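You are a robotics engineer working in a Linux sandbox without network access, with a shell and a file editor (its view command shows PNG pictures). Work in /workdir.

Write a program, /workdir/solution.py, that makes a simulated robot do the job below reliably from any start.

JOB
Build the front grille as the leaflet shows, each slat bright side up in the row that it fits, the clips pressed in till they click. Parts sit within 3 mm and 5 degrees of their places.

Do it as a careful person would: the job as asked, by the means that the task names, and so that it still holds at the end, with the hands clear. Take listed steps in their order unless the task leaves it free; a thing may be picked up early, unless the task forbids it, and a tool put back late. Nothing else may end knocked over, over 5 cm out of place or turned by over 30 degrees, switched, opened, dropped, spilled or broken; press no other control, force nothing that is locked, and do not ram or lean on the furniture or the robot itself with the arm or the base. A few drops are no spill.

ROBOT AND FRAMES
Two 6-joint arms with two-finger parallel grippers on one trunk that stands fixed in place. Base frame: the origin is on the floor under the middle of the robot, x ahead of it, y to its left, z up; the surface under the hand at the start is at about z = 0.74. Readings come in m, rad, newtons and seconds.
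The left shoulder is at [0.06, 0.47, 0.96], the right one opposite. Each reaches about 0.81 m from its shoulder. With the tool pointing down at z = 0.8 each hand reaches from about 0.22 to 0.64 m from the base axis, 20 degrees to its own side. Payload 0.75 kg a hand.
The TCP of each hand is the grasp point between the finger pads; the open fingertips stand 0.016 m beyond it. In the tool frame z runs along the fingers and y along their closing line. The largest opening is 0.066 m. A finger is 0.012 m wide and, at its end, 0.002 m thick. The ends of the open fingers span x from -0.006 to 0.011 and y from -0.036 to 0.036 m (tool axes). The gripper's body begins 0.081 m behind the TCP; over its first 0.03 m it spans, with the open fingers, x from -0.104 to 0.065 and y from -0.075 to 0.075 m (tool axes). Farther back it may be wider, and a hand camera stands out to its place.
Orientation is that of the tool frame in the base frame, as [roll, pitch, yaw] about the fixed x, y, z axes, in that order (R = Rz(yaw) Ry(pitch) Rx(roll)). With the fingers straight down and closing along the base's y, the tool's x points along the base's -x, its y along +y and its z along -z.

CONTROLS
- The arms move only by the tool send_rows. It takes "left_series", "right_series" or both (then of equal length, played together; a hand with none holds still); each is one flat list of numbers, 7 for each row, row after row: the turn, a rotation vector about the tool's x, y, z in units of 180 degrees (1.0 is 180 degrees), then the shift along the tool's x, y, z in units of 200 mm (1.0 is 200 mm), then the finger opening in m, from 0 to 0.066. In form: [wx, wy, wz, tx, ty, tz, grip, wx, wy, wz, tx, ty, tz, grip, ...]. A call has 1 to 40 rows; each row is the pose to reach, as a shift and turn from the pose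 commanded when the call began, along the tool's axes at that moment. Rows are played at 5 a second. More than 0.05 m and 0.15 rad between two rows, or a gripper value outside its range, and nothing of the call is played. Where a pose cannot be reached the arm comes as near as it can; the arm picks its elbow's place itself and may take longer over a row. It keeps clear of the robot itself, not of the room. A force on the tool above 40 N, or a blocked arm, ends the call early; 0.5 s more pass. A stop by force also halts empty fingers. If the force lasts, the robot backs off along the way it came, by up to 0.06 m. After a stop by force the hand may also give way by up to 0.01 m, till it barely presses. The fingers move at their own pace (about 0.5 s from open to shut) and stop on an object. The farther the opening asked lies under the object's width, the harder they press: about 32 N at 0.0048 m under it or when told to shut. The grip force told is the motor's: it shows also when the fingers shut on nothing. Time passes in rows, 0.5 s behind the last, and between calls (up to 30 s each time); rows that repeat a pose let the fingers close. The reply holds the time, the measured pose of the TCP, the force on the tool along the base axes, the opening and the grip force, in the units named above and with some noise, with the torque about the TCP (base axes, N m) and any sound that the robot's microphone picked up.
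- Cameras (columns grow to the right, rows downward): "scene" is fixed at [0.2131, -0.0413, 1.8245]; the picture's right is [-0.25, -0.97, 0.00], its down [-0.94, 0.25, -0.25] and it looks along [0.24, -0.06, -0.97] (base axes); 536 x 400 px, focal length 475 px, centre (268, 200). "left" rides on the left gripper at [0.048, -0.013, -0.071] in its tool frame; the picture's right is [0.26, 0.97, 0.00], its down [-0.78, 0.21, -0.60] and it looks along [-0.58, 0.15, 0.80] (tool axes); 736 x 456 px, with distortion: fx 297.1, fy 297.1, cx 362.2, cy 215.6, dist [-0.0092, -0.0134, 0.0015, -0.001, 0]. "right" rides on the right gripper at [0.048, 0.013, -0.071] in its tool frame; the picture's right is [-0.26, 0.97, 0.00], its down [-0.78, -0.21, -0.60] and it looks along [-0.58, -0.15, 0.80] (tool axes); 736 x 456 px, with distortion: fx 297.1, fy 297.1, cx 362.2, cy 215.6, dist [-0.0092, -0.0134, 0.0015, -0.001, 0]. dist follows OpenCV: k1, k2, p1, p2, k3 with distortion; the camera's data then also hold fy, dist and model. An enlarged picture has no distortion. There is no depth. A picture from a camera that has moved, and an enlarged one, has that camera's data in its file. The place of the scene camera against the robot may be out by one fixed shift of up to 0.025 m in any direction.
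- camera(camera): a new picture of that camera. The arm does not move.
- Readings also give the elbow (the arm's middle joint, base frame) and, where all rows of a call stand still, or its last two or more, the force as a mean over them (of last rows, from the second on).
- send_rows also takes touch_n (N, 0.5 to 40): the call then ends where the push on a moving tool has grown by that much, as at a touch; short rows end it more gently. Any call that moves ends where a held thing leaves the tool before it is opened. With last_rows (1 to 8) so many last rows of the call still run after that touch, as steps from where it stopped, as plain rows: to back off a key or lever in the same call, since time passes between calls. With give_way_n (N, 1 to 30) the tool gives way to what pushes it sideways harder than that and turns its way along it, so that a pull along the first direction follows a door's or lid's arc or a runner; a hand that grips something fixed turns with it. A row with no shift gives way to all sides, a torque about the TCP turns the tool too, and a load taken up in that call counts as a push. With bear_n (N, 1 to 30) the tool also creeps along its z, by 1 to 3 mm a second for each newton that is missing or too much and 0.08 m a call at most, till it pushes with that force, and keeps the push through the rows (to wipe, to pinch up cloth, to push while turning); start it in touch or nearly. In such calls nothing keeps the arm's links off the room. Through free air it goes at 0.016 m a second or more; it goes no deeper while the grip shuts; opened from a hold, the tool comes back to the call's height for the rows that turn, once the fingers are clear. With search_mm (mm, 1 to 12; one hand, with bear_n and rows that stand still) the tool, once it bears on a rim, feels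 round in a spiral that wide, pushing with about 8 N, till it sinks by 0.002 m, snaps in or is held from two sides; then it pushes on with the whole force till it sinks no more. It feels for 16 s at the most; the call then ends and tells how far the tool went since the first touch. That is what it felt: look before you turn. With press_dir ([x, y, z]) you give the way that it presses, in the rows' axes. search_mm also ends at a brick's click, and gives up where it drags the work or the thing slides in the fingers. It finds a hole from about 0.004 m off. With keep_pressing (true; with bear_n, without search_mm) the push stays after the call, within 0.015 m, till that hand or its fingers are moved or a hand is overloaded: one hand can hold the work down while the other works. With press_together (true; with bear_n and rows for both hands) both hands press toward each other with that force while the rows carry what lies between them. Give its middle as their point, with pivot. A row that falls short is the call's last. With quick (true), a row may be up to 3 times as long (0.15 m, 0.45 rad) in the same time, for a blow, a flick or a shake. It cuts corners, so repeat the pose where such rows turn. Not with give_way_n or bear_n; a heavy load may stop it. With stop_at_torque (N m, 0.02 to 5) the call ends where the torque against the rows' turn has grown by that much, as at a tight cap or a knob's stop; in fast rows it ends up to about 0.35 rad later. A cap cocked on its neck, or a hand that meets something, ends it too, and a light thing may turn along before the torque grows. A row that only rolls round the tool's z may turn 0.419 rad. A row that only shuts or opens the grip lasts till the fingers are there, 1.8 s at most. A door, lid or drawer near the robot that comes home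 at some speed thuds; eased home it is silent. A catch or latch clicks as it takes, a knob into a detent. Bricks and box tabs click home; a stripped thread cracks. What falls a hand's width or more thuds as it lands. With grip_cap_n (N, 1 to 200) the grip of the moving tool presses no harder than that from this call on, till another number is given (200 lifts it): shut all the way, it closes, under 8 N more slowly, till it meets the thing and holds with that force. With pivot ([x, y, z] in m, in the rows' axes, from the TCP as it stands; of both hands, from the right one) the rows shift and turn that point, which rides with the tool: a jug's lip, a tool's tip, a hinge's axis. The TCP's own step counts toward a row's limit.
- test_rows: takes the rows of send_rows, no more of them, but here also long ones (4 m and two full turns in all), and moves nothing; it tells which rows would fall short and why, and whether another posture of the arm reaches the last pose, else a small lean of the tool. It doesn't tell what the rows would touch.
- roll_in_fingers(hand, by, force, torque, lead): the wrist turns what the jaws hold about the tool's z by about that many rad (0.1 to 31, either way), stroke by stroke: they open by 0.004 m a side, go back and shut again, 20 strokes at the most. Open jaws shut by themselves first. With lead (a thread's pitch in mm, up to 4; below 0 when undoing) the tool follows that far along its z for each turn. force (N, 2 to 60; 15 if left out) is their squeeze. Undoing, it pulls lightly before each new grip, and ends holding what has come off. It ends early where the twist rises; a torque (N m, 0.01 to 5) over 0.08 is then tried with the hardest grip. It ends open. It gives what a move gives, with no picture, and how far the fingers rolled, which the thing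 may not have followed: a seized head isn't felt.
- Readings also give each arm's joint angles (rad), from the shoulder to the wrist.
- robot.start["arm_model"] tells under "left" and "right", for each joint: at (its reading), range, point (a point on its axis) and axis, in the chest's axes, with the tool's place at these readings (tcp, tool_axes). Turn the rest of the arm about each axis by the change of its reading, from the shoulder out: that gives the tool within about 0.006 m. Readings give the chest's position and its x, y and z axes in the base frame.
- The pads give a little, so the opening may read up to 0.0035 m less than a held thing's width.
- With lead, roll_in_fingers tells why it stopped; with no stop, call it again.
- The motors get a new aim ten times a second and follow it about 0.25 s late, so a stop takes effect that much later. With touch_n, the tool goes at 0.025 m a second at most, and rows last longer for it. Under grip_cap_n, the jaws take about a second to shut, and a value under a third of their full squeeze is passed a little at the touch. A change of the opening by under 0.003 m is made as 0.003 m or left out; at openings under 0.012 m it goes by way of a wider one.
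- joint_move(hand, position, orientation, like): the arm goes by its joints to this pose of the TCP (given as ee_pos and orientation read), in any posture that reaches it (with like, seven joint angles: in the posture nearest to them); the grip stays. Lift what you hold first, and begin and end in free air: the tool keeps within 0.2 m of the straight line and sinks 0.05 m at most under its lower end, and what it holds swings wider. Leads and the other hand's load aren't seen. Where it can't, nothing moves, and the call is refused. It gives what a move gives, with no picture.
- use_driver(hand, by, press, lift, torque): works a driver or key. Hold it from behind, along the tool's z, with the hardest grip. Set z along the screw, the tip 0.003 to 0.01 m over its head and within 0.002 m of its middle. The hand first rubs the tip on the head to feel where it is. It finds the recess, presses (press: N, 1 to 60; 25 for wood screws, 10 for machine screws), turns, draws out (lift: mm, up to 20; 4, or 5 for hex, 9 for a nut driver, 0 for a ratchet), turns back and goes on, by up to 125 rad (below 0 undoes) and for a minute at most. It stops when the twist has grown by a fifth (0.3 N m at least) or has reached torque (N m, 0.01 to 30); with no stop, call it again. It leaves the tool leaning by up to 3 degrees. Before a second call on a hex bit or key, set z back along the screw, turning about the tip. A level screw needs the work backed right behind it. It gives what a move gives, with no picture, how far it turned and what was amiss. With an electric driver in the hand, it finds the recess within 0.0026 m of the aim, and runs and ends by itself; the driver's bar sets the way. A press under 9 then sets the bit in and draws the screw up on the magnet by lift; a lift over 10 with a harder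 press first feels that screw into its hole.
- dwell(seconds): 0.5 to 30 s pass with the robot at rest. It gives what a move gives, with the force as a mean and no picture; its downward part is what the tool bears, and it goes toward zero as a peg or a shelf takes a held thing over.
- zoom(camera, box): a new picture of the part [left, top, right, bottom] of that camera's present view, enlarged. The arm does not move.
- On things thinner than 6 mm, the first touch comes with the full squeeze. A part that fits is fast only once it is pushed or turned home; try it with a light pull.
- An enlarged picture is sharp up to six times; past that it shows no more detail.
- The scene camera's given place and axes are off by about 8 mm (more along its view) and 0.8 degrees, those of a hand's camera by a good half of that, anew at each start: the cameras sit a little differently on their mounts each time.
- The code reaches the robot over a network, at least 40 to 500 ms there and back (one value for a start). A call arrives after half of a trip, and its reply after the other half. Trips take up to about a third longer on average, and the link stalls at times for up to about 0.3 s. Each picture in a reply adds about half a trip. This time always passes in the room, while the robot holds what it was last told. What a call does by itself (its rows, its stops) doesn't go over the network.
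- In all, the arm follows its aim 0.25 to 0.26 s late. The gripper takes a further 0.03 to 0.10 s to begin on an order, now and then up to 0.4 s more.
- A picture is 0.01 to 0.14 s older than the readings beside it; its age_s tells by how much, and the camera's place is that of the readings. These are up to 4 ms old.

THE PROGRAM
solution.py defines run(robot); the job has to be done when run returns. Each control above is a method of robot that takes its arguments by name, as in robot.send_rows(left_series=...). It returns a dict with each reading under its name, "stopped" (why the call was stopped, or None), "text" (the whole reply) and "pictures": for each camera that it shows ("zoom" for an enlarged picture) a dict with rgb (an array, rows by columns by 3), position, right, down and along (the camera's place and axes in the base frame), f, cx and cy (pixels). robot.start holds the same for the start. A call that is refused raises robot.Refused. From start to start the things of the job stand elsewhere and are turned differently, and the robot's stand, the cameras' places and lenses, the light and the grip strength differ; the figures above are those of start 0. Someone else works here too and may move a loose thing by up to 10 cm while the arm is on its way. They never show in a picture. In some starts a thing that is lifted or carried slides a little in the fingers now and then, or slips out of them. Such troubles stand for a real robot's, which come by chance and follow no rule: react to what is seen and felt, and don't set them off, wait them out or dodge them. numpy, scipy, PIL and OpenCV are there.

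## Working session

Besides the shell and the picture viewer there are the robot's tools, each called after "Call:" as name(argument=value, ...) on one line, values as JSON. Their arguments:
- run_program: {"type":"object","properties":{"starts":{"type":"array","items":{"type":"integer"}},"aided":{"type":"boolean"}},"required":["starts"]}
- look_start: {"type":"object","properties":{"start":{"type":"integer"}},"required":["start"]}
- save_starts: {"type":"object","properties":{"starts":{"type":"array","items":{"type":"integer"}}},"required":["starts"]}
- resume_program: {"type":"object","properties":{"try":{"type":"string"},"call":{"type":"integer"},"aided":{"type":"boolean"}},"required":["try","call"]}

Start 0 reads:
t: 0.0
left_ee_pos: [0.3433, 0.0835, 1.0051]
left_orientation: [3.123, -0.014, 3.136]
left_wrist_force: [0.4, 1.0, -0.1]
left_ft_torque: [0.01, -0.01, -0.03]
left_grip_width: 0.0659
left_finger_force: 0.1
left_joint angles: [0.937, 0.449, 0.0, 1.121, 0.002, 1.597, 0.932]
left_elbow: [0.169, 0.322, 1.2039]
right_ee_pos: [0.3217, -0.2679, 1.0699]
right_orientation: [-3.131, -0.014, -3.14]
right_wrist_force: [0.3, -0.2, -0.2]
right_ft_torque: [0.01, -0.01, 0.0]
right_grip_width: 0.0659
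right_finger_force: 0.2
right_joint angles: [0.658, -0.084, 0.0, 1.635, 0.0, 1.607, 0.656]
right_elbow: [0.087, -0.4491, 1.2638]
chest position: [-0.0, 0.0001, 0.96]
chest axes: [[1.0, -0.0002, 0.0], [0.0002, 1.0, 0.0], [0.0, 0.0, 1.0]]
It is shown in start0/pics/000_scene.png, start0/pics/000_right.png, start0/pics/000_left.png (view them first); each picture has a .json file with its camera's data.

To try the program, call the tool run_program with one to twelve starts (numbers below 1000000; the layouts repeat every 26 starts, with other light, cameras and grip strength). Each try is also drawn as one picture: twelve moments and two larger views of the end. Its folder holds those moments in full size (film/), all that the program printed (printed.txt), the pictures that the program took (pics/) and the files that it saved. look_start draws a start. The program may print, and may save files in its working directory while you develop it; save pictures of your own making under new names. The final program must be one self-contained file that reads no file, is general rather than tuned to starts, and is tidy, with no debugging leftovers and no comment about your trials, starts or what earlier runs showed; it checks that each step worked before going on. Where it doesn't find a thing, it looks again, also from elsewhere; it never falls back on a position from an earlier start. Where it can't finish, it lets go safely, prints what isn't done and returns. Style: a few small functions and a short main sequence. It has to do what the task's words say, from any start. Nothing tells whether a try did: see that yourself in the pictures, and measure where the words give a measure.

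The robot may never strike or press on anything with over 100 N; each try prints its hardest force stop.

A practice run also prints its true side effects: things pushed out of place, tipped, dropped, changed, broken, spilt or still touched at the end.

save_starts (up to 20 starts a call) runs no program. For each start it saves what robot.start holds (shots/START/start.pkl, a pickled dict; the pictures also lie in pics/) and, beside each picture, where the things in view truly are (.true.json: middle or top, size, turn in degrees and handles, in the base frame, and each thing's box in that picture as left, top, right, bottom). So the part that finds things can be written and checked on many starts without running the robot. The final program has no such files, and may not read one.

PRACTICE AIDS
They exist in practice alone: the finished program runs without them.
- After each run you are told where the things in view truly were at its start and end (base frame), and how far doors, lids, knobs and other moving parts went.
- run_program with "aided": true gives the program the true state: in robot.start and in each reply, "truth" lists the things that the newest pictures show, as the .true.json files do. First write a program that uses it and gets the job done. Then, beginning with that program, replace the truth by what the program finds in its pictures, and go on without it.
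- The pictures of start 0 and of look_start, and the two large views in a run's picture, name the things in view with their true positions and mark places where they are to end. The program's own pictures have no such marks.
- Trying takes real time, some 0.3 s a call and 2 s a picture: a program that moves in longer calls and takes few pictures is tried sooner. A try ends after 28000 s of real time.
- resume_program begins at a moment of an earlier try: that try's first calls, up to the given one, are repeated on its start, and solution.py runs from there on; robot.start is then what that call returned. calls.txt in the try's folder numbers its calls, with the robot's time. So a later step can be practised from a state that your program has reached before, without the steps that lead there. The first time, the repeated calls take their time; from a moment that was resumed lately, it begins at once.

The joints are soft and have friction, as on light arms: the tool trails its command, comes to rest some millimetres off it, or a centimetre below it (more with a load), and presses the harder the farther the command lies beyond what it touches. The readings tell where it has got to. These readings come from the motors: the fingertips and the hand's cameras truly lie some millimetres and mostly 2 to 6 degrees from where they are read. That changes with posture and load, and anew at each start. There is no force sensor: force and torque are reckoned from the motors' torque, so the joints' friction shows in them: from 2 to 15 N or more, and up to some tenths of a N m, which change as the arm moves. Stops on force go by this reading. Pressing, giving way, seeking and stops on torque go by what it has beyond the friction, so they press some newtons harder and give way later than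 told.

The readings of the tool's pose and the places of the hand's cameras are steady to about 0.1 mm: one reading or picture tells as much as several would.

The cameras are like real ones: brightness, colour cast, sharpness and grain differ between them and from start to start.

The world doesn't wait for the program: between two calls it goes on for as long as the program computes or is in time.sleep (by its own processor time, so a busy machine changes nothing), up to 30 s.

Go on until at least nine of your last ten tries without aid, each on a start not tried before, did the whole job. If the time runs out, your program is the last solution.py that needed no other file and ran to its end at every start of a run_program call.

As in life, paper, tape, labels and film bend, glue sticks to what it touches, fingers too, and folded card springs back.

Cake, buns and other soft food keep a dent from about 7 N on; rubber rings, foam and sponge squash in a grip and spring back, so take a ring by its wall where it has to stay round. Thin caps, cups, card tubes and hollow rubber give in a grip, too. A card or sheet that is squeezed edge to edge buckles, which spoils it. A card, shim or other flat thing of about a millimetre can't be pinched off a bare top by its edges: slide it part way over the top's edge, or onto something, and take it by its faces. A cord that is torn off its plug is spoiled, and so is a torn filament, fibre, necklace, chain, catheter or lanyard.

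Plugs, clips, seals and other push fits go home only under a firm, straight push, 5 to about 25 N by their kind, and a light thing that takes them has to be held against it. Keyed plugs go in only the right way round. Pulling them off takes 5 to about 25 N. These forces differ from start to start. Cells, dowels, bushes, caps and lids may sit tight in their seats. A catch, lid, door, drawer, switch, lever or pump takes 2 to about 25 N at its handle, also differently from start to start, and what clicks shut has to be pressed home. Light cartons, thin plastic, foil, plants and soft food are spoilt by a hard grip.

```bash
cd /workdir; ls -laR . | head -50; cat start0/pics/*.json
```

```text
.:
total 16
drwxr-xr-x  4 agent agent 4096 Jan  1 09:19 .
drwxr-xr-x 22 root  root  4096 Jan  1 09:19 ..
drwxr-xr-x  2 agent agent 4096 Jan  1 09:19 pics
drwxr-xr-x  3 agent agent 4096 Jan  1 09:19 start0

./pics:
total 8
drwxr-xr-x 2 agent agent 4096 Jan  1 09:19 .
drwxr-xr-x 4 agent agent 4096 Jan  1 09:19 ..

./start0:
total 12
drwxr-xr-x 3 agent agent 4096 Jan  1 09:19 .
drwxr-xr-x 4 agent agent 4096 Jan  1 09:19 ..
drwxr-xr-x 2 agent agent 4096 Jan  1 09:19 pics

./start0/pics:
total 1232
drwxr-xr-x 2 agent agent   4096 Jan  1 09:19 .
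drwxr-xr-x 3 agent agent   4096 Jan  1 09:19 ..
-rw-r--r-- 1 agent agent    275 Jan  1  1970 000_left.json
-rw-r--r-- 1 agent agent 447410 Jan  1  1970 000_left.png
-rw-r--r-- 1 agent agent    278 Jan  1  1970 000_right.json
-rw-r--r-- 1 agent agent 439057 Jan  1  1970 000_right.png
-rw-r--r-- 1 agent agent    198 Jan  1  1970 000_scene.json
-rw-r--r-- 1 agent agent 346821 Jan  1  1970 000_scene.png
{"position": [0.2974, 0.0699, 1.0774], "right": [-0.2503, 0.9679, 0.023], "down": [0.7868, 0.1896, 0.5873], "along": [0.5642, 0.1651, -0.809], "f": 297.1, "cx": 362.2, "cy": 215.6, "fy": 297.1, "dist": [-0.0092, -0.0134, 0.0015, -0.001, 0], "model": "radial", "age_s": 0.032}{"position": [0.2734, -0.2554, 1.1413], "right": [0.2546, 0.9669, -0.0136], "down": [0.7854, -0.1987, 0.5862], "along": [0.5642, -0.16, -0.8101], "f": 297.1, "cx": 362.2, "cy": 215.6, "fy": 297.1, "dist": [-0.0092, -0.0134, 0.0015, -0.001, 0], "model": "radial", "age_s": 0.051}{"position": [0.2131, -0.0413, 1.8245], "right": [-0.2531, -0.9674, 0.0], "down": [-0.9377, 0.2453, -0.246], "along": [0.238, -0.0623, -0.9693], "f": 475.0, "cx": 268.0, "cy": 200.0, "age_s": 0.035}
```

View /workdir/start0/pics/000_scene.png

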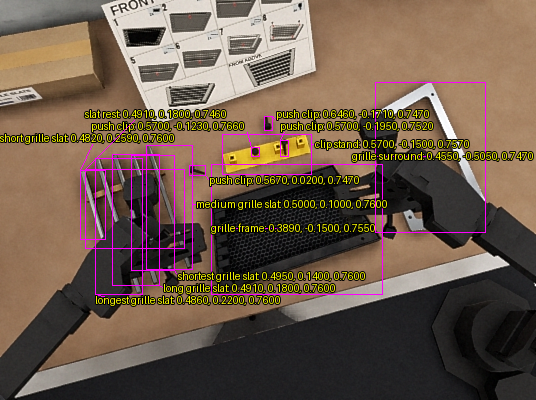

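View /workdir/start0/pics/000_right.png

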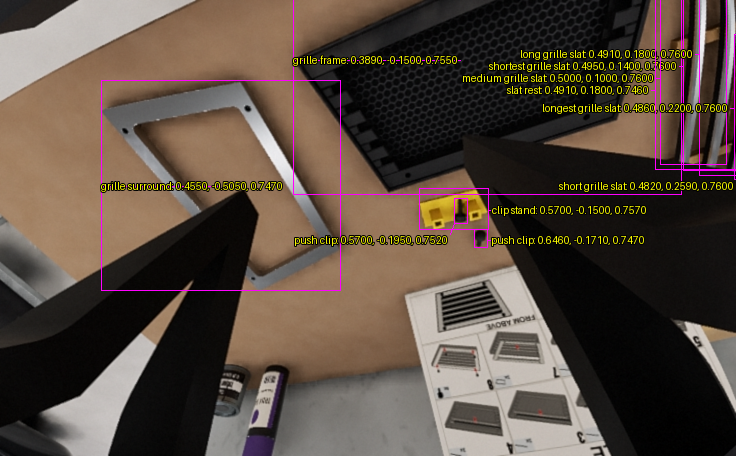

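View /workdir/start0/pics/000_left.png

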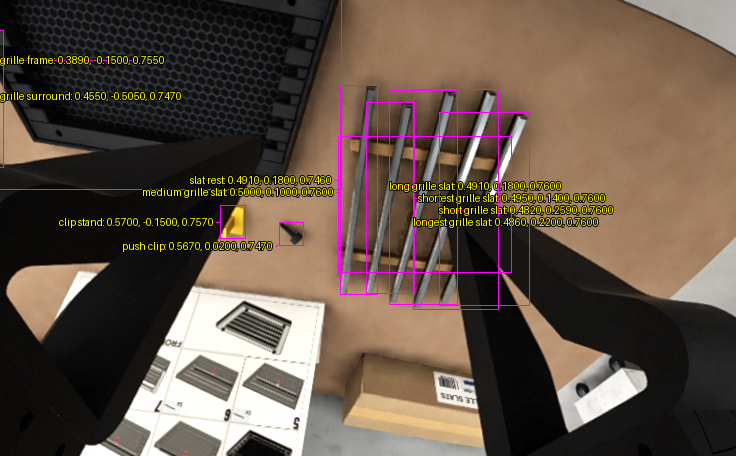

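Call:
save_starts(starts=[0,1,2,3,4,5,6,7,8,9,10,11,12])

```text
shots/0: start.pkl, pics/000_scene.true.json, pics/000_right.true.json, pics/000_left.true.json
shots/1: start.pkl, pics/000_scene.true.json, pics/000_right.true.json, pics/000_left.true.json
shots/2: start.pkl, pics/000_scene.true.json, pics/000_right.true.json, pics/000_left.true.json
shots/3: start.pkl, pics/000_scene.true.json, pics/000_right.true.json, pics/000_left.true.json
shots/4: start.pkl, pics/000_scene.true.json, pics/000_right.true.json, pics/000_left.true.json
shots/5: start.pkl, pics/000_scene.true.json, pics/000_right.true.json, pics/000_left.true.json
shots/6: start.pkl, pics/000_scene.true.json, pics/000_right.true.json, pics/000_left.true.json
shots/7: start.pkl, pics/000_scene.true.json, pics/000_right.true.json, pics/000_left.true.json
shots/8: start.pkl, pics/000_scene.true.json, pics/000_right.true.json, pics/000_left.true.json
shots/9: start.pkl, pics/000_scene.true.json, pics/000_right.true.json, pics/000_left.true.json
shots/10: start.pkl, pics/000_scene.true.json, pics/000_right.true.json, pics/000_left.true.json
shots/11: start.pkl, pics/000_scene.true.json, pics/000_right.true.json, pics/000_left.true.json
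shots/12: start.pkl, pics/000_scene.true.json, pics/000_right.true.json, pics/000_left.true.json
```

```bash
cd /workdir; ls -R shots | head -40; nproc; free -g; python3 -c "import cv2,scipy,numpy,sys;print(cv2.__version__,scipy.__version__,numpy.__version__,sys.version)"; pip list 2>/dev/null
```

```text
shots:
0
1
10
11
12
2
3
4
5
6
7
8
9

shots/0:
pics
start.pkl

shots/0/pics:
000_left.json
000_left.png
000_left.true.json
000_right.json
000_right.png
000_right.true.json
000_scene.json
000_scene.png
000_scene.true.json

shots/1:
pics
start.pkl

shots/1/pics:
000_left.json
000_left.png
000_left.true.json
000_right.json
000_right.png
2
               total        used        free      shared  buff/cache   available
Mem:               3           0           3           0           0           3
Swap:              0           0           0
4.12.0 1.16.1 2.3.5 3.13.15 (main, Aug  5 2026, 12:25:43) [GCC 15.3.0]
```

```bash
cd /workdir; cat shots/0/pics/000_scene.true.json; echo; python3 -c "
import pickle
d=pickle.load(open('shots/0/start.pkl','rb'))
for k,v in d.items():
    if k=='pictures':
        for c,p in v.items(): print(c,{a:(b if a!='rgb' else b.shape) for a,b in p.items()})
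    else: print(k,':',v)
"
```

```text
{"time_s": 0.0, "things": [{"name": "grille frame", "centre": [0.389, -0.15, 0.755], "size": [0.383, 0.199, 0.029], "yaw": 94.0, "tilt": 0, "foot_top_z": [0.74, 0.769], "box": [211, 164, 382, 294]}, {"name": "shortest grille slat", "centre": [0.495, 0.14, 0.76], "size": [0.282, 0.01, 0.016], "yaw": 6.0, "tilt": 0, "foot_top_z": [0.752, 0.768], "box": [131, 155, 174, 270]}, {"name": "short grille slat", "centre": [0.482, 0.259, 0.76], "size": [0.294, 0.01, 0.016], "yaw": 6.0, "tilt": 0, "foot_top_z": [0.752, 0.768], "box": [80, 170, 105, 239]}, {"name": "medium grille slat", "centre": [0.5, 0.1, 0.76], "size": [0.306, 0.01, 0.016], "yaw": 6.0, "tilt": 0, "foot_top_z": [0.752, 0.768], "box": [146, 145, 192, 269]}, {"name": "long grille slat", "centre": [0.491, 0.18, 0.76], "size": [0.318, 0.01, 0.016], "yaw": 6.0, "tilt": 0, "foot_top_z": [0.752, 0.768], "box": [112, 154, 159, 285]}, {"name": "longest grille slat", "centre": [0.486, 0.22, 0.76], "size": [0.33, 0.01, 0.016], "yaw": 6.0, "tilt": 0, "foot_top_z": [0.752, 0.768], "box": [95, 158, 142, 294]}, {"name": "grille surround", "centre": [0.455, -0.505, 0.747], "size": [0.372, 0.19, 0.015], "yaw": -176.0, "tilt": 0, "foot_top_z": [0.74, 0.755], "box": [375, 82, 485, 232]}, {"name": "push clip", "centre": [0.567, 0.02, 0.747], "size": [0.018, 0.018, 0.038], "yaw": -119.0, "tilt": 77, "foot_top_z": [0.734, 0.76], "box": [189, 165, 205, 175]}, {"name": "push clip", "centre": [0.57, -0.123, 0.766], "size": [0.018, 0.018, 0.038], "yaw": -90.0, "tilt": 0, "foot_top_z": [0.747, 0.784], "box": [251, 147, 259, 156]}, {"name": "push clip", "centre": [0.57, -0.195, 0.752], "size": [0.018, 0.018, 0.038], "yaw": 171.0, "tilt": 77, "foot_top_z": [0.739, 0.765], "box": [280, 140, 288, 156]}, {"name":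 "push clip", "centre": [0.646, -0.171, 0.747], "size": [0.018, 0.018, 0.038], "yaw": -7.0, "tilt": 77, "foot_top_z": [0.734, 0.76], "box": [264, 116, 272, 130]}, {"name": "slat rest", "centre": [0.491, 0.18, 0.746], "size": [0.184, 0.19, 0.012], "yaw": 6.0, "tilt": 0, "foot_top_z": [0.74, 0.752], "box": [85, 169, 184, 248]}, {"name": "clip stand", "centre": [0.57, -0.15, 0.757], "size": [0.206, 0.048, 0.034], "yaw": -90.0, "tilt": 0, "foot_top_z": [0.74, 0.774], "box": [222, 134, 311, 174]}]}
stopped : None
text : t: 0.0
left_ee_pos: [0.3433, 0.0835, 1.0051]
left_orientation: [3.123, -0.014, 3.136]
left_wrist_force: [0.4, 1.0, -0.1]
left_ft_torque: [0.01, -0.01, -0.03]
left_grip_width: 0.0659
left_finger_force: 0.1
left_joint angles: [0.937, 0.449, 0.0, 1.121, 0.002, 1.597, 0.932]
left_elbow: [0.169, 0.322, 1.2039]
right_ee_pos: [0.3217, -0.2679, 1.0699]
right_orientation: [-3.131, -0.014, -3.14]
right_wrist_force: [0.3, -0.2, -0.2]
right_ft_torque: [0.01, -0.01, 0.0]
right_grip_width: 0.0659
right_finger_force: 0.2
right_joint angles: [0.658, -0.084, 0.0, 1.635, 0.0, 1.607, 0.656]
right_elbow: [0.087, -0.4491, 1.2638]
chest position: [-0.0, 0.0001, 0.96]
chest axes: [[1.0, -0.0002, 0.0], [0.0002, 1.0, 0.0], [0.0, 0.0, 1.0]]
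t : 0.0
left_ee_pos : [0.3433, 0.0835, 1.0051]
left_orientation : [3.123, -0.014, 3.136]
left_wrist_force : [0.4, 1.0, -0.1]
left_ft_torque : [0.01, -0.01, -0.03]
left_grip_width : 0.0659
left_finger_force : 0.1
left_joint angles : [0.937, 0.449, 0.0, 1.121, 0.002, 1.597, 0.932]
left_elbow : [0.169, 0.322, 1.2039]
right_ee_pos : [0.3217, -0.2679, 1.0699]
right_orientation : [-3.131, -0.014, -3.14]
right_wrist_force : [0.3, -0.2, -0.2]
right_ft_torque : [0.01, -0.01, 0.0]
right_grip_width : 0.0659
right_finger_force : 0.2
right_joint angles : [0.658, -0.084, 0.0, 1.635, 0.0, 1.607, 0.656]
right_elbow : [0.087, -0.4491, 1.2638]
chest position : [-0.0, 0.0001, 0.96]
chest axes : [[1.0, -0.0002, 0.0], [0.0002, 1.0, 0.0], [0.0, 0.0, 1.0]]
scene {'position': array([ 0.2131, -0.0413,  1.8245]), 'right': array([-0.2531, -0.9674,  0.    ]), 'down': array([-0.9377,  0.2453, -0.246 ]), 'along': array([ 0.238 , -0.0623, -0.9693]), 'f': 475.0, 'cx': 268.0, 'cy': 200.0, 'age_s': 0.035, 'rgb': (400, 536, 3)}
right {'position': array([ 0.2734, -0.2554,  1.1413]), 'right': array([ 0.2546,  0.9669, -0.0136]), 'down': array([ 0.7854, -0.1987,  0.5862]), 'along': array([ 0.5642, -0.16  , -0.8101]), 'f': 297.1, 'cx': 362.2, 'cy': 215.6, 'fy': 297.1, 'dist': array([-0.0092, -0.0134,  0.0015, -0.001 ,  0.    ]), 'model': 'radial', 'age_s': 0.051, 'rgb': (456, 736, 3)}
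left {'position': array([0.2974, 0.0699, 1.0774]), 'right': array([-0.2503,  0.9679,  0.023 ]), 'down': array([0.7868, 0.1896, 0.5873]), 'along': array([ 0.5642,  0.1651, -0.809 ]), 'f': 297.1, 'cx': 362.2, 'cy': 215.6, 'fy': 297.1, 'dist': array([-0.0092, -0.0134,  0.0015, -0.001 ,  0.    ]), 'model': 'radial', 'age_s': 0.032, 'rgb': (456, 736, 3)}
arm_model : {'left': {'at': [0.93811, 0.4489, 0.0, 1.12015, 0.0014, 1.59663, 0.93201], 'range': [[-3.05433, 3.05433], [-1.81514, 1.22173], [0.0, 0.0], [0.03491, 3.10669], [-3.05433, 3.05433], [-1.8326, 2.19911], [-3.05433, 3.05433]], 'point': [[0.06, 0.47, -0.048], [0.06, 0.47, 0.0], [0.06, 0.47, 0.0], [0.1687, 0.3217, 0.2444], [0.287, 0.1605, 0.2448], [0.3461, 0.0798, 0.2449], [0.3445, 0.0818, 0.1402]], 'axis': [[0.0, 0.0, -1.0], [0.8064, 0.5914, 0.0], [0.0, 0.0, 0.0], [0.8064, 0.5914, 0.0], [-0.5914, 0.8064, -0.0017], [0.8064, 0.5914, -0.0013], [0.0153, -0.0187, 0.9997]], 'slides': [False, False, False, False, False, False, False], 'tcp': [0.3432, 0.0835, 0.0452], 'tool_axes': [[-0.9999, 0.0051, 0.0146], [0.0054, 0.9998, 0.0186], [-0.0145, 0.0187, -0.9997]]}, 'right': {'at': [0.65764, -0.08378, 0.0, 1.63555, 0.00052, 1.60797, 0.65555], 'range': [[-3.05433, 3.05433], [-1.81514, 1.22173], [0.0, 0.0], [0.03491, 3.10669], [-3.05433, 3.05433], [-1.8326, 2.19911], [-3.05433, 3.05433]], 'point': [[0.06, -0.47, -0.048], [0.06, -0.47, 0.0], [0.06, -0.47, 0.0], [0.0871, -0.4491, 0.3039], [0.2454, -0.3268, 0.3077], [0.3245, -0.2657, 0.3096], [0.3229, -0.2668, 0.2049]], 'axis': [[0.0, 0.0, 1.0], [-0.6113, 0.7914, 0.0], [0.0, 0.0, 0.0], [-0.6113, 0.7914, 0.0], [0.7913, 0.6112, 0.019], [-0.6113, 0.7914, 0.0005], [-0.0147, -0.0107, -0.9998]], 'slides': [False, False, False, False, False, False, False], 'tcp': [0.3216, -0.2678, 0.1099], 'tool_axes':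 [[-0.9999, -0.0013, 0.0139], [-0.0015, 0.9999, -0.0107], [-0.0139, -0.0107, -0.9998]]}}
```

Call:
save_starts(starts=[13,14,15,16,17,18,19,20,21,22,23,24,25])

```text
shots/13: start.pkl, pics/000_scene.true.json, pics/000_right.true.json, pics/000_left.true.json
shots/14: start.pkl, pics/000_scene.true.json, pics/000_right.true.json, pics/000_left.true.json
shots/15: start.pkl, pics/000_scene.true.json, pics/000_right.true.json, pics/000_left.true.json
shots/16: start.pkl, pics/000_scene.true.json, pics/000_right.true.json, pics/000_left.true.json
shots/17: start.pkl, pics/000_scene.true.json, pics/000_right.true.json, pics/000_left.true.json
shots/18: start.pkl, pics/000_scene.true.json, pics/000_right.true.json, pics/000_left.true.json
shots/19: start.pkl, pics/000_scene.true.json, pics/000_right.true.json, pics/000_left.true.json
shots/20: start.pkl, pics/000_scene.true.json, pics/000_right.true.json, pics/000_left.true.json
shots/21: start.pkl, pics/000_scene.true.json, pics/000_right.true.json, pics/000_left.true.json
shots/22: start.pkl, pics/000_scene.true.json, pics/000_right.true.json, pics/000_left.true.json
shots/23: start.pkl, pics/000_scene.true.json, pics/000_right.true.json, pics/000_left.true.json
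shots/24: start.pkl, pics/000_scene.true.json, pics/000_right.true.json, pics/000_left.true.json
shots/25: start.pkl, pics/000_scene.true.json, pics/000_right.true.json, pics/000_left.true.json
```

```bash
cd /workdir; mkdir -p tmp; python3 -c "
import json,glob
for s in range(26):
    seen={}
    for c in ['scene','left','right']:
        for t in json.load(open(f'shots/{s}/pics/000_{c}.true.json'))['things']:
            seen[(t['name'],tuple(t['centre']))]=t
    print('start',s)
    for t in seen.values():
        if 'slat' in t['name'] and 'rest' not in t['name'] and s>5 and t['tilt']==0: continue
        print('   ',t['name'],t['centre'],t['size'],t['yaw'],t['tilt'],t['foot_top_z'])
" | head -330
python3 -c "
import cv2,numpy as np
for k in range(3):
    ims=[cv2.imread(f'shots/{s}/pics/000_scene.png') for s in range(k*9,min(26,k*9+9))]
    while len(ims)<9: ims.append(ims[0]*0)
    print([i.shape for i in ims])
    cv2.imwrite(f'tmp/m{k}.png',np.vstack([np.hstack(ims[i*3:i*3+3]) for i in range(3)]))
"
```

```text
start 0
    grille frame [0.389, -0.15, 0.755] [0.383, 0.199, 0.029] 94.0 0 [0.74, 0.769]
    shortest grille slat [0.495, 0.14, 0.76] [0.282, 0.01, 0.016] 6.0 0 [0.752, 0.768]
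    short grille slat [0.482, 0.259, 0.76] [0.294, 0.01, 0.016] 6.0 0 [0.752, 0.768]
    medium grille slat [0.5, 0.1, 0.76] [0.306, 0.01, 0.016] 6.0 0 [0.752, 0.768]
    long grille slat [0.491, 0.18, 0.76] [0.318, 0.01, 0.016] 6.0 0 [0.752, 0.768]
    longest grille slat [0.486, 0.22, 0.76] [0.33, 0.01, 0.016] 6.0 0 [0.752, 0.768]
    grille surround [0.455, -0.505, 0.747] [0.372, 0.19, 0.015] -176.0 0 [0.74, 0.755]
    push clip [0.567, 0.02, 0.747] [0.018, 0.018, 0.038] -119.0 77 [0.734, 0.76]
    push clip [0.57, -0.123, 0.766] [0.018, 0.018, 0.038] -90.0 0 [0.747, 0.784]
    push clip [0.57, -0.195, 0.752] [0.018, 0.018, 0.038] 171.0 77 [0.739, 0.765]
    push clip [0.646, -0.171, 0.747] [0.018, 0.018, 0.038] -7.0 77 [0.734, 0.76]
    slat rest [0.491, 0.18, 0.746] [0.184, 0.19, 0.012] 6.0 0 [0.74, 0.752]
    clip stand [0.57, -0.15, 0.757] [0.206, 0.048, 0.034] -90.0 0 [0.74, 0.774]
start 1
    grille frame [0.411, -0.13, 0.755] [0.383, 0.199, 0.029] -92.0 0 [0.74, 0.769]
    shortest grille slat [0.44, 0.135, 0.76] [0.282, 0.01, 0.016] 0.0 0 [0.752, 0.768]
    short grille slat [0.456, 0.309, 0.748] [0.294, 0.01, 0.016] -174.0 0 [0.74, 0.756]
    medium grille slat [0.44, 0.095, 0.76] [0.306, 0.01, 0.016] 0.0 0 [0.752, 0.768]
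    long grille slat [0.44, 0.175, 0.76] [0.318, 0.01, 0.016] 0.0 0 [0.752, 0.768]
    longest grille slat [0.44, 0.215, 0.76] [0.33, 0.01, 0.016] 0.0 0 [0.752, 0.768]
    grille surround [0.466, -0.547, 0.747] [0.372, 0.19, 0.015] -94.0 0 [0.74, 0.755]
    push clip [0.565, 0.005, 0.766] [0.018, 0.018, 0.038] -89.0 0 [0.747, 0.784]
    push clip [0.569, -0.068, 0.752] [0.018, 0.018, 0.038] 176.0 77 [0.739, 0.765]
    push clip [0.566, -0.105, 0.766] [0.018, 0.018, 0.038] -89.0 0 [0.747, 0.784]
    push clip [0.637, -0.249, 0.747] [0.018, 0.018, 0.038] 51.0 77 [0.734, 0.76]
    slat rest [0.44, 0.175, 0.746] [0.184, 0.19, 0.012] 0.0 0 [0.74, 0.752]
    clip stand [0.566, -0.077, 0.757] [0.206, 0.048, 0.034] -89.0 0 [0.74, 0.774]
start 2
    grille frame [0.398, -0.108, 0.755] [0.383, 0.199, 0.029] -90.0 0 [0.74, 0.769]
    shortest grille slat [0.514, 0.183, 0.76] [0.282, 0.01, 0.016] -1.0 0 [0.752, 0.768]
    short grille slat [0.464, 0.359, 0.748] [0.294, 0.01, 0.016] -174.0 0 [0.74, 0.756]
    medium grille slat [0.484, 0.13, 0.76] [0.306, 0.01, 0.016] -1.0 0 [0.752, 0.768]
    long grille slat [0.486, 0.21, 0.76] [0.318, 0.01, 0.016] -1.0 0 [0.752, 0.768]
    longest grille slat [0.487, 0.25, 0.76] [0.33, 0.01, 0.016] -1.0 0 [0.752, 0.768]
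    grille surround [0.439, -0.549, 0.747] [0.372, 0.19, 0.015] 125.0 0 [0.74, 0.755]
    push clip [0.575, 0.108, 0.747] [0.018, 0.018, 0.038] -71.0 77 [0.733, 0.761]
    push clip [0.548, 0.0, 0.766] [0.018, 0.018, 0.038] -89.0 0 [0.747, 0.784]
    push clip [0.549, -0.055, 0.766] [0.018, 0.018, 0.038] -89.0 0 [0.747, 0.784]
    push clip [0.549, -0.11, 0.766] [0.018, 0.018, 0.038] -89.0 0 [0.747, 0.784]
    slat rest [0.486, 0.21, 0.746] [0.184, 0.19, 0.012] -1.0 0 [0.74, 0.752]
    clip stand [0.548, -0.027, 0.757] [0.206, 0.048, 0.034] -89.0 0 [0.74, 0.774]
start 3
    grille frame [0.438, -0.104, 0.755] [0.383, 0.199, 0.029] -99.0 0 [0.74, 0.769]
    shortest grille slat [0.49, 0.185, 0.76] [0.282, 0.01, 0.016] 0.0 0 [0.752, 0.768]
    short grille slat [0.489, 0.404, 0.748] [0.294, 0.01, 0.016] 26.0 0 [0.74, 0.756]
    medium grille slat [0.49, 0.145, 0.76] [0.306, 0.01, 0.016] 0.0 0 [0.752, 0.768]
    long grille slat [0.49, 0.225, 0.76] [0.318, 0.01, 0.016] 0.0 0 [0.752, 0.768]
    longest grille slat [0.49, 0.265, 0.76] [0.33, 0.01, 0.016] 0.0 0 [0.752, 0.768]
    grille surround [0.575, -0.546, 0.747] [0.372, 0.19, 0.015] -11.0 0 [0.74, 0.755]
    push clip [0.64, 0.028, 0.747] [0.018, 0.018, 0.038] -10.0 77 [0.734, 0.76]
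    slat rest [0.49, 0.225, 0.746] [0.184, 0.19, 0.012] 0.0 0 [0.74, 0.752]
start 4
    grille frame [0.392, -0.135, 0.755] [0.383, 0.199, 0.029] -89.0 0 [0.74, 0.769]
    shortest grille slat [0.443, 0.145, 0.76] [0.282, 0.01, 0.016] -4.0 0 [0.752, 0.768]
    short grille slat [0.527, 0.285, 0.748] [0.294, 0.01, 0.016] 160.0 0 [0.74, 0.756]
    medium grille slat [0.44, 0.105, 0.76] [0.306, 0.01, 0.016] -4.0 0 [0.752, 0.768]
    long grille slat [0.446, 0.185, 0.76] [0.318, 0.01, 0.016] -4.0 0 [0.752, 0.768]
    longest grille slat [0.449, 0.225, 0.76] [0.33, 0.01, 0.016] -4.0 0 [0.752, 0.768]
    grille surround [0.517, -0.565, 0.747] [0.372, 0.19, 0.015] -147.0 0 [0.74, 0.755]
    push clip [0.622, 0.029, 0.747] [0.018, 0.018, 0.038] 145.0 77 [0.73, 0.763]
    push clip [0.583, -0.112, 0.752] [0.018, 0.018, 0.038] 171.0 77 [0.739, 0.765]
    push clip [0.569, -0.145, 0.766] [0.018, 0.018, 0.038] -108.0 0 [0.747, 0.784]
    push clip [0.591, -0.262, 0.747] [0.018, 0.018, 0.038] 133.0 77 [0.734, 0.76]
    clip stand [0.577, -0.119, 0.757] [0.206, 0.048, 0.034] -108.0 0 [0.74, 0.774]
    slat rest [0.446, 0.185, 0.746] [0.184, 0.19, 0.012] -4.0 0 [0.74, 0.752]
    leaflet [0.783, -0.084, 0.873] [0.42, 0.193, 0.265] -100.0 0 [0.74, 1.005]
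start 5
    grille frame [0.425, -0.113, 0.755] [0.383, 0.199, 0.029] -94.0 0 [0.74, 0.769]
    shortest grille slat [0.416, 0.201, 0.76] [0.282, 0.01, 0.016] -9.0 0 [0.752, 0.768]
    short grille slat [0.434, 0.32, 0.76] [0.294, 0.01, 0.016] -9.0 0 [0.752, 0.768]
    medium grille slat [0.41, 0.161, 0.76] [0.306, 0.01, 0.016] -9.0 0 [0.752, 0.768]
    long grille slat [0.422, 0.241, 0.76] [0.318, 0.01, 0.016] -9.0 0 [0.752, 0.768]
    longest grille slat [0.428, 0.28, 0.76] [0.33, 0.01, 0.016] -9.0 0 [0.752, 0.768]
    grille surround [0.499, -0.449, 0.747] [0.372, 0.19, 0.015] 180.0 0 [0.74, 0.755]
    push clip [0.614, -0.02, 0.766] [0.018, 0.018, 0.038] -90.0 0 [0.747, 0.784]
    push clip [0.614, -0.075, 0.766] [0.018, 0.018, 0.038] -90.0 0 [0.747, 0.784]
    push clip [0.615, -0.13, 0.766] [0.018, 0.018, 0.038] -90.0 0 [0.747, 0.784]
    push clip [0.579, -0.262, 0.747] [0.018, 0.018, 0.038] 1.0 77 [0.734, 0.76]
    slat rest [0.422, 0.241, 0.746] [0.184, 0.19, 0.012] -9.0 0 [0.74, 0.752]
    clip stand [0.614, -0.103, 0.757] [0.206, 0.048, 0.034] -90.0 0 [0.74, 0.774]
start 6
    grille frame [0.446, -0.086, 0.755] [0.383, 0.199, 0.029] -85.0 0 [0.74, 0.769]
    grille surround [0.485, -0.438, 0.747] [0.372, 0.19, 0.015] 178.0 0 [0.74, 0.755]
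    push clip [0.604, 0.002, 0.749] [0.018, 0.018, 0.038] -23.0 89 [0.74, 0.758]
    push clip [0.585, -0.238, 0.747] [0.018, 0.018, 0.038] 178.0 77 [0.73, 0.763]
    push clip [0.623, -0.264, 0.747] [0.018, 0.018, 0.038] 164.0 77 [0.734, 0.76]
    slat rest [0.417, 0.269, 0.746] [0.184, 0.19, 0.012] -4.0 0 [0.74, 0.752]
    clip stand [0.62, -0.1, 0.757] [0.206, 0.048, 0.034] -90.0 0 [0.74, 0.774]
start 7
    grille frame [0.445, -0.113, 0.755] [0.383, 0.199, 0.029] -91.0 0 [0.74, 0.769]
    short grille slat [0.449, 0.445, 0.755] [0.294, 0.01, 0.016] -31.0 4 [0.74, 0.769]
    grille surround [0.593, -0.46, 0.747] [0.372, 0.19, 0.015] -170.0 0 [0.74, 0.755]
    push clip [0.618, 0.06, 0.747] [0.018, 0.018, 0.038] -29.0 77 [0.734, 0.76]
    push clip [0.631, -0.098, 0.766] [0.018, 0.018, 0.038] -75.0 0 [0.747, 0.784]
    push clip [0.645, -0.152, 0.766] [0.018, 0.018, 0.038] -75.0 0 [0.747, 0.784]
    push clip [0.659, -0.205, 0.766] [0.018, 0.018, 0.038] -75.0 0 [0.747, 0.784]
    slat rest [0.483, 0.275, 0.746] [0.184, 0.19, 0.012] 11.0 0 [0.74, 0.752]
    clip stand [0.638, -0.125, 0.757] [0.206, 0.048, 0.034] -75.0 0 [0.74, 0.774]
start 8
    grille frame [0.417, -0.087, 0.755] [0.383, 0.199, 0.029] -84.0 0 [0.74, 0.769]
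    grille surround [0.648, -0.423, 0.747] [0.372, 0.19, 0.015] 0.0 0 [0.74, 0.755]
    push clip [0.576, 0.012, 0.747] [0.018, 0.018, 0.038] -93.0 77 [0.734, 0.76]
    push clip [0.636, -0.114, 0.752] [0.018, 0.018, 0.038] -70.0 77 [0.738, 0.766]
    push clip [0.637, -0.136, 0.752] [0.018, 0.018, 0.038] -18.0 77 [0.738, 0.766]
    push clip [0.625, -0.21, 0.752] [0.018, 0.018, 0.038] 63.0 77 [0.738, 0.766]
    slat rest [0.442, 0.231, 0.746] [0.184, 0.19, 0.012] -1.0 0 [0.74, 0.752]
    clip stand [0.644, -0.122, 0.757] [0.206, 0.048, 0.034] -92.0 0 [0.74, 0.774]
start 9
    grille frame [0.367, 0.008, 0.755] [0.383, 0.199, 0.029] -91.0 0 [0.74, 0.769]
    short grille slat [0.436, 0.465, 0.756] [0.294, 0.01, 0.016] -178.0 3 [0.74, 0.771]
    grille surround [0.463, -0.355, 0.747] [0.372, 0.19, 0.015] 175.0 0 [0.74, 0.755]
    push clip [0.541, 0.1, 0.747] [0.018, 0.018, 0.038] -32.0 77 [0.734, 0.76]
    push clip [0.552, -0.015, 0.766] [0.018, 0.018, 0.038] -96.0 0 [0.747, 0.784]
    push clip [0.546, -0.069, 0.766] [0.018, 0.018, 0.038] -96.0 0 [0.747, 0.784]
    push clip [0.541, -0.124, 0.766] [0.018, 0.018, 0.038] -96.0 0 [0.747, 0.784]
    slat rest [0.449, 0.367, 0.746] [0.184, 0.19, 0.012] 9.0 0 [0.74, 0.752]
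    clip stand [0.549, -0.042, 0.757] [0.206, 0.048, 0.034] -96.0 0 [0.74, 0.774]
start 10
    grille frame [0.385, 0.045, 0.755] [0.383, 0.199, 0.029] -81.0 0 [0.74, 0.769]
    grille surround [0.476, -0.414, 0.747] [0.372, 0.19, 0.015] 11.0 0 [0.74, 0.755]
    push clip [0.599, 0.155, 0.747] [0.018, 0.018, 0.038] 83.0 77 [0.734, 0.76]
    push clip [0.603, 0.054, 0.752] [0.018, 0.018, 0.038] -178.0 77 [0.739, 0.765]
    push clip [0.613, -0.018, 0.766] [0.018, 0.018, 0.038] -86.0 0 [0.747, 0.784]
    push clip [0.617, -0.073, 0.766] [0.018, 0.018, 0.038] -86.0 0 [0.747, 0.784]
    slat rest [0.481, 0.387, 0.746] [0.184, 0.19, 0.012] -6.0 0 [0.74, 0.752]
    clip stand [0.611, 0.009, 0.757] [0.206, 0.048, 0.034] -86.0 0 [0.74, 0.774]
start 11
    grille frame [0.405, -0.167, 0.755] [0.383, 0.199, 0.029] -95.0 0 [0.74, 0.769]
    grille surround [0.554, -0.559, 0.747] [0.372, 0.19, 0.015] 6.0 0 [0.74, 0.755]
    push clip [0.569, -0.054, 0.747] [0.018, 0.018, 0.038] -52.0 77 [0.731, 0.762]
    push clip [0.604, -0.229, 0.766] [0.018, 0.018, 0.038] -77.0 0 [0.747, 0.784]
    push clip [0.631, -0.259, 0.752] [0.018, 0.018, 0.038] 130.0 77 [0.738, 0.766]
    slat rest [0.459, 0.214, 0.746] [0.184, 0.19, 0.012] -15.0 0 [0.74, 0.752]
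    clip stand [0.598, -0.203, 0.757] [0.206, 0.048, 0.034] -77.0 0 [0.74, 0.774]
start 12
    grille frame [0.383, -0.077, 0.755] [0.383, 0.199, 0.029] -92.0 0 [0.74, 0.769]
    grille surround [0.507, -0.501, 0.747] [0.372, 0.19, 0.015] -150.0 0 [0.74, 0.755]
    push clip [0.6, 0.049, 0.747] [0.018, 0.018, 0.038] -29.0 77 [0.734, 0.76]
    push clip [0.577, -0.047, 0.752] [0.018, 0.018, 0.038] 54.0 77 [0.738, 0.766]
    push clip [0.612, -0.109, 0.766] [0.018, 0.018, 0.038] -60.0 0 [0.747, 0.784]
    push clip [0.64, -0.156, 0.766] [0.018, 0.018, 0.038] -60.0 0 [0.747, 0.784]
    slat rest [0.506, 0.24, 0.746] [0.184, 0.19, 0.012] 7.0 0 [0.74, 0.752]
    clip stand [0.599, -0.085, 0.757] [0.206, 0.048, 0.034] -60.0 0 [0.74, 0.774]
start 13
    grille frame [0.414, 0.022, 0.755] [0.383, 0.199, 0.029] 77.0 0 [0.74, 0.769]
    grille surround [0.475, -0.321, 0.747] [0.372, 0.19, 0.015] -171.0 0 [0.74, 0.755]
    push clip [0.604, 0.241, 0.747] [0.018, 0.018, 0.038] -50.0 77 [0.734, 0.76]
    push clip [0.62, 0.127, 0.766] [0.018, 0.018, 0.038] -90.0 0 [0.747, 0.784]
    push clip [0.618, 0.057, 0.752] [0.018, 0.018, 0.038] 7.0 77 [0.738, 0.765]
    push clip [0.609, -0.03, 0.747] [0.018, 0.018, 0.038] 60.0 77 [0.734, 0.76]
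    slat rest [0.49, 0.425, 0.746] [0.184, 0.19, 0.012] 0.0 0 [0.74, 0.752]
    clip stand [0.62, 0.1, 0.757] [0.206, 0.048, 0.034] -90.0 0 [0.74, 0.774]
start 14
    grille frame [0.401, -0.049, 0.755] [0.383, 0.199, 0.029] -85.0 0 [0.74, 0.769]
    grille surround [0.381, -0.495, 0.747] [0.372, 0.19, 0.015] 74.0 0 [0.74, 0.755]
    push clip [0.592, 0.118, 0.747] [0.018, 0.018, 0.038] 68.0 77 [0.734, 0.76]
    push clip [0.583, -0.041, 0.752] [0.018, 0.018, 0.038] -175.0 77 [0.738, 0.766]
    push clip [0.638, -0.118, 0.752] [0.018, 0.018, 0.038] 93.0 77 [0.738, 0.765]
    push clip [0.646, -0.165, 0.766] [0.018, 0.018, 0.038] -66.0 0 [0.747, 0.784]
    slat rest [0.461, 0.296, 0.746] [0.184, 0.19, 0.012] 1.0 0 [0.74, 0.752]
    clip stand [0.612, -0.09, 0.757] [0.206, 0.048, 0.034] -66.0 0 [0.74, 0.774]
start 15
    grille frame [0.398, 0.036, 0.755] [0.383, 0.199, 0.029] -96.0 0 [0.74, 0.769]
    short grille slat [0.554, 0.499, 0.755] [0.294, 0.01, 0.016] 7.0 3 [0.74, 0.769]
    grille surround [0.492, -0.412, 0.747] [0.372, 0.19, 0.015] -47.0 0 [0.74, 0.755]
    push clip [0.587, 0.217, 0.747] [0.018, 0.018, 0.038] 15.0 77 [0.734, 0.76]
    push clip [0.589, 0.096, 0.766] [0.018, 0.018, 0.038] -95.0 0 [0.747, 0.784]
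    push clip [0.584, 0.041, 0.766] [0.018, 0.018, 0.038] -95.0 0 [0.747, 0.784]
    push clip [0.558, -0.035, 0.749] [0.018, 0.018, 0.038] 9.0 89 [0.738, 0.759]
    slat rest [0.51, 0.387, 0.746] [0.184, 0.19, 0.012] -8.0 0 [0.74, 0.752]
    clip stand [0.587, 0.069, 0.757] [0.206, 0.048, 0.034] -95.0 0 [0.74, 0.774]
start 16
    grille frame [0.448, -0.169, 0.755] [0.383, 0.199, 0.029] -92.0 0 [0.74, 0.769]
    grille surround [0.498, -0.497, 0.747] [0.372, 0.19, 0.015] 178.0 0 [0.74, 0.755]
    push clip [0.609, -0.032, 0.747] [0.018, 0.018, 0.038] -141.0 77 [0.734, 0.76]
    push clip [0.633, -0.188, 0.752] [0.018, 0.018, 0.038] -177.0 77 [0.738, 0.766]
    push clip [0.616, -0.265, 0.766] [0.018, 0.018, 0.038] -103.0 0 [0.747, 0.784]
    push clip [0.604, -0.319, 0.766] [0.018, 0.018, 0.038] -103.0 0 [0.747, 0.784]
    slat rest [0.439, 0.157, 0.746] [0.184, 0.19, 0.012] -2.0 0 [0.74, 0.752]
    clip stand [0.623, -0.238, 0.757] [0.206, 0.048, 0.034] -103.0 0 [0.74, 0.774]
start 17
    grille frame [0.454, -0.096, 0.755] [0.383, 0.199, 0.029] -92.0 0 [0.74, 0.769]
    short grille slat [0.484, 0.388, 0.745] [0.294, 0.01, 0.016] -1.0 90 [0.74, 0.75]
    grille surround [0.468, -0.546, 0.747] [0.372, 0.19, 0.015] 101.0 0 [0.74, 0.755]
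    push clip [0.644, 0.076, 0.747] [0.018, 0.018, 0.038] 3.0 77 [0.734, 0.76]
    push clip [0.62, -0.098, 0.766] [0.018, 0.018, 0.038] -96.0 0 [0.747, 0.784]
    push clip [0.615, -0.153, 0.766] [0.018, 0.018, 0.038] -96.0 0 [0.747, 0.784]
    push clip [0.612, -0.236, 0.749] [0.018, 0.018, 0.038] -9.0 89 [0.738, 0.759]
    slat rest [0.437, 0.26, 0.746] [0.184, 0.19, 0.012] -14.0 0 [0.74, 0.752]
    clip stand [0.617, -0.126, 0.757] [0.206, 0.048, 0.034] -96.0 0 [0.74, 0.774]
    leaflet [0.792, -0.129, 0.873] [0.42, 0.193, 0.265] -92.0 0 [0.74, 1.005]
start 18
    grille frame [0.398, 0.045, 0.755] [0.383, 0.199, 0.029] -88.0 0 [0.74, 0.769]
    medium grille slat [0.531, 0.276, 0.745] [0.306, 0.01, 0.016] -175.0 90 [0.74, 0.75]
    grille surround [0.479, -0.412, 0.747] [0.372, 0.19, 0.015] -10.0 0 [0.74, 0.755]
    push clip [0.572, 0.075, 0.752] [0.018, 0.018, 0.038] -23.0 77 [0.738, 0.766]
    push clip [0.573, 0.038, 0.766] [0.018, 0.018, 0.038] -78.0 0 [0.747, 0.784]
    push clip [0.585, 0.004, 0.752] [0.018, 0.018, 0.038] -153.0 77 [0.738, 0.766]
    push clip [0.595, -0.07, 0.766] [0.018, 0.018, 0.038] -78.0 0 [0.747, 0.784]
    slat rest [0.428, 0.372, 0.746] [0.184, 0.19, 0.012] 7.0 0 [0.74, 0.752]
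    clip stand [0.578, 0.011, 0.757] [0.206, 0.048, 0.034] -78.0 0 [0.74, 0.774]
start 19
    grille frame [0.395, -0.036, 0.755] [0.383, 0.199, 0.029] -88.0 0 [0.74, 0.769]
    grille surround [0.454, -0.472, 0.747] [0.372, 0.19, 0.015] -135.0 0 [0.74, 0.755]
    push clip [0.579, 0.095, 0.752] [0.018, 0.018, 0.038] 100.0 77 [0.737, 0.766]
    push clip [0.589, 0.031, 0.766] [0.018, 0.018, 0.038] -69.0 0 [0.747, 0.784]
    push clip [0.609, -0.02, 0.766] [0.018, 0.018, 0.038] -69.0 0 [0.747, 0.784]
    push clip [0.629, -0.071, 0.766] [0.018, 0.018, 0.038] -69.0 0 [0.747, 0.784]
    slat rest [0.419, 0.311, 0.746] [0.184, 0.19, 0.012] -4.0 0 [0.74, 0.752]
    clip stand [0.599, 0.006, 0.757] [0.206, 0.048, 0.034] -69.0 0 [0.74, 0.774]
start 20
    grille frame [0.416, -0.095, 0.755] [0.383, 0.199, 0.029] -88.0 0 [0.74, 0.769]
    grille surround [0.545, -0.483, 0.747] [0.372, 0.19, 0.015] 156.0 0 [0.74, 0.755]
    push clip [0.602, 0.044, 0.747] [0.018, 0.018, 0.038] 148.0 77 [0.734, 0.76]
    push clip [0.646, -0.113, 0.752] [0.018, 0.018, 0.038] 76.0 77 [0.738, 0.766]
    push clip [0.616, -0.201, 0.752] [0.018, 0.018, 0.038] 48.0 77 [0.738, 0.766]
    push clip [0.619, -0.253, 0.766] [0.018, 0.018, 0.038] -103.0 0 [0.747, 0.784]
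    slat rest [0.452, 0.231, 0.746] [0.184, 0.19, 0.012] -12.0 0 [0.74, 0.752]
    clip stand [0.638, -0.172, 0.757] [0.206, 0.048, 0.034] -103.0 0 [0.74, 0.774]
start 21
    grille frame [0.377, -0.139, 0.755] [0.383, 0.199, 0.029] -83.0 0 [0.74, 0.769]
    grille surround [0.521, -0.567, 0.747] [0.372, 0.19, 0.015] 92.0 0 [0.74, 0.755]
    push clip [0.643, -0.081, 0.747] [0.018, 0.018, 0.038] -138.0 77 [0.734, 0.76]
    push clip [0.565, -0.1, 0.752] [0.018, 0.018, 0.038] 2.0 77 [0.738, 0.766]
    push clip [0.57, -0.178, 0.766] [0.018, 0.018, 0.038] -90.0 0 [0.747, 0.784]
    push clip [0.656, -0.18, 0.747] [0.018, 0.018, 0.038] 66.0 77 [0.734, 0.76]
    slat rest [0.456, 0.188, 0.746] [0.184, 0.19, 0.012] -3.0 0 [0.74, 0.752]
    clip stand [0.57, -0.15, 0.757] [0.206, 0.048, 0.034] -90.0 0 [0.74, 0.774]
start 22
    grille frame [0.394, 0.003, 0.755] [0.383, 0.199, 0.029] -80.0 0 [0.74, 0.769]
    grille surround [0.435, -0.425, 0.747] [0.372, 0.19, 0.015] 27.0 0 [0.74, 0.755]
    push clip [0.565, 0.085, 0.747] [0.018, 0.018, 0.038] 14.0 77 [0.734, 0.76]
    slat rest [0.462, 0.346, 0.746] [0.184, 0.19, 0.012] -5.0 0 [0.74, 0.752]
start 23
    grille frame [0.399, -0.071, 0.755] [0.383, 0.199, 0.029] -94.0 0 [0.74, 0.769]
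    grille surround [0.538, -0.495, 0.747] [0.372, 0.19, 0.015] 15.0 0 [0.74, 0.755]
    push clip [0.521, 0.115, 0.747] [0.018, 0.018, 0.038] -62.0 77 [0.732, 0.762]
    push clip [0.576, -0.013, 0.749] [0.018, 0.018, 0.038] 9.0 89 [0.74, 0.758]
    push clip [0.63, -0.12, 0.749] [0.018, 0.018, 0.038] -135.0 89 [0.738, 0.759]
    push clip [0.621, -0.192, 0.747] [0.018, 0.018, 0.038] -122.0 77 [0.734, 0.76]
    slat rest [0.491, 0.285, 0.746] [0.184, 0.19, 0.012] 21.0 0 [0.74, 0.752]
    clip stand [0.599, -0.018, 0.757] [0.206, 0.048, 0.034] -70.0 0 [0.74, 0.774]
start 24
    grille frame [0.393, -0.079, 0.755] [0.383, 0.199, 0.029] -90.0 0 [0.74, 0.769]
    grille surround [0.616, -0.415, 0.747] [0.372, 0.19, 0.015] 172.0 0 [0.74, 0.755]
    push clip [0.551, 0.111, 0.766] [0.018, 0.018, 0.038] -79.0 0 [0.747, 0.784]
    push clip [0.55, 0.038, 0.752] [0.018, 0.018, 0.038] -9.0 77 [0.738, 0.766]
    push clip [0.566, -0.016, 0.752] [0.018, 0.018, 0.038] 13.0 77 [0.738, 0.766]
    push clip [0.58, -0.139, 0.747] [0.018, 0.018, 0.038] -70.0 77 [0.734, 0.76]
    slat rest [0.43, 0.262, 0.746] [0.184, 0.19, 0.012] -8.0 0 [0.74, 0.752]
    clip stand [0.567, 0.03, 0.757] [0.206, 0.048, 0.034] -79.0 0 [0.74, 0.774]
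start 25
    grille frame [0.415, 0.0, 0.755] [0.383, 0.199, 0.029] -95.0 0 [0.74, 0.769]
    grille surround [0.541, -0.427, 0.747] [0.372, 0.19, 0.015] 168.0 0 [0.74, 0.755]
    push clip [0.543, 0.104, 0.747] [0.018, 0.018, 0.038] -71.0 77 [0.734, 0.76]
    push clip [0.584, 0.035, 0.752] [0.018, 0.018, 0.038] 20.0 77 [0.738, 0.766]
    push clip [0.58, -0.063, 0.766] [0.018, 0.018, 0.038] -85.0 0 [0.747, 0.784]
    push clip [0.599, -0.195, 0.747] [0.018, 0.018, 0.038] 76.0 77 [0.734, 0.76]
    clip stand [0.578, -0.035, 0.757] [0.206, 0.048, 0.034] -85.0 0 [0.74, 0.774]
    slat rest [0.456, 0.367, 0.746] [0.184, 0.19, 0.012] -7.0 0 [0.74, 0.752]
[(400, 536, 3), (400, 536, 3), (400, 536, 3), (400, 536, 3), (400, 536, 3), (400, 536, 3), (400, 536, 3), (400, 536, 3), (400, 536, 3)]
[(400, 536, 3), (400, 536, 3), (400, 536, 3), (400, 536, 3), (400, 536, 3), (400, 536, 3), (400, 536, 3), (400, 536, 3), (400, 536, 3)]
[(400, 536, 3), (400, 536, 3), (400, 536, 3), (400, 536, 3), (400, 536, 3), (400, 536, 3), (400, 536, 3), (400, 536, 3), (400, 536, 3)]
```

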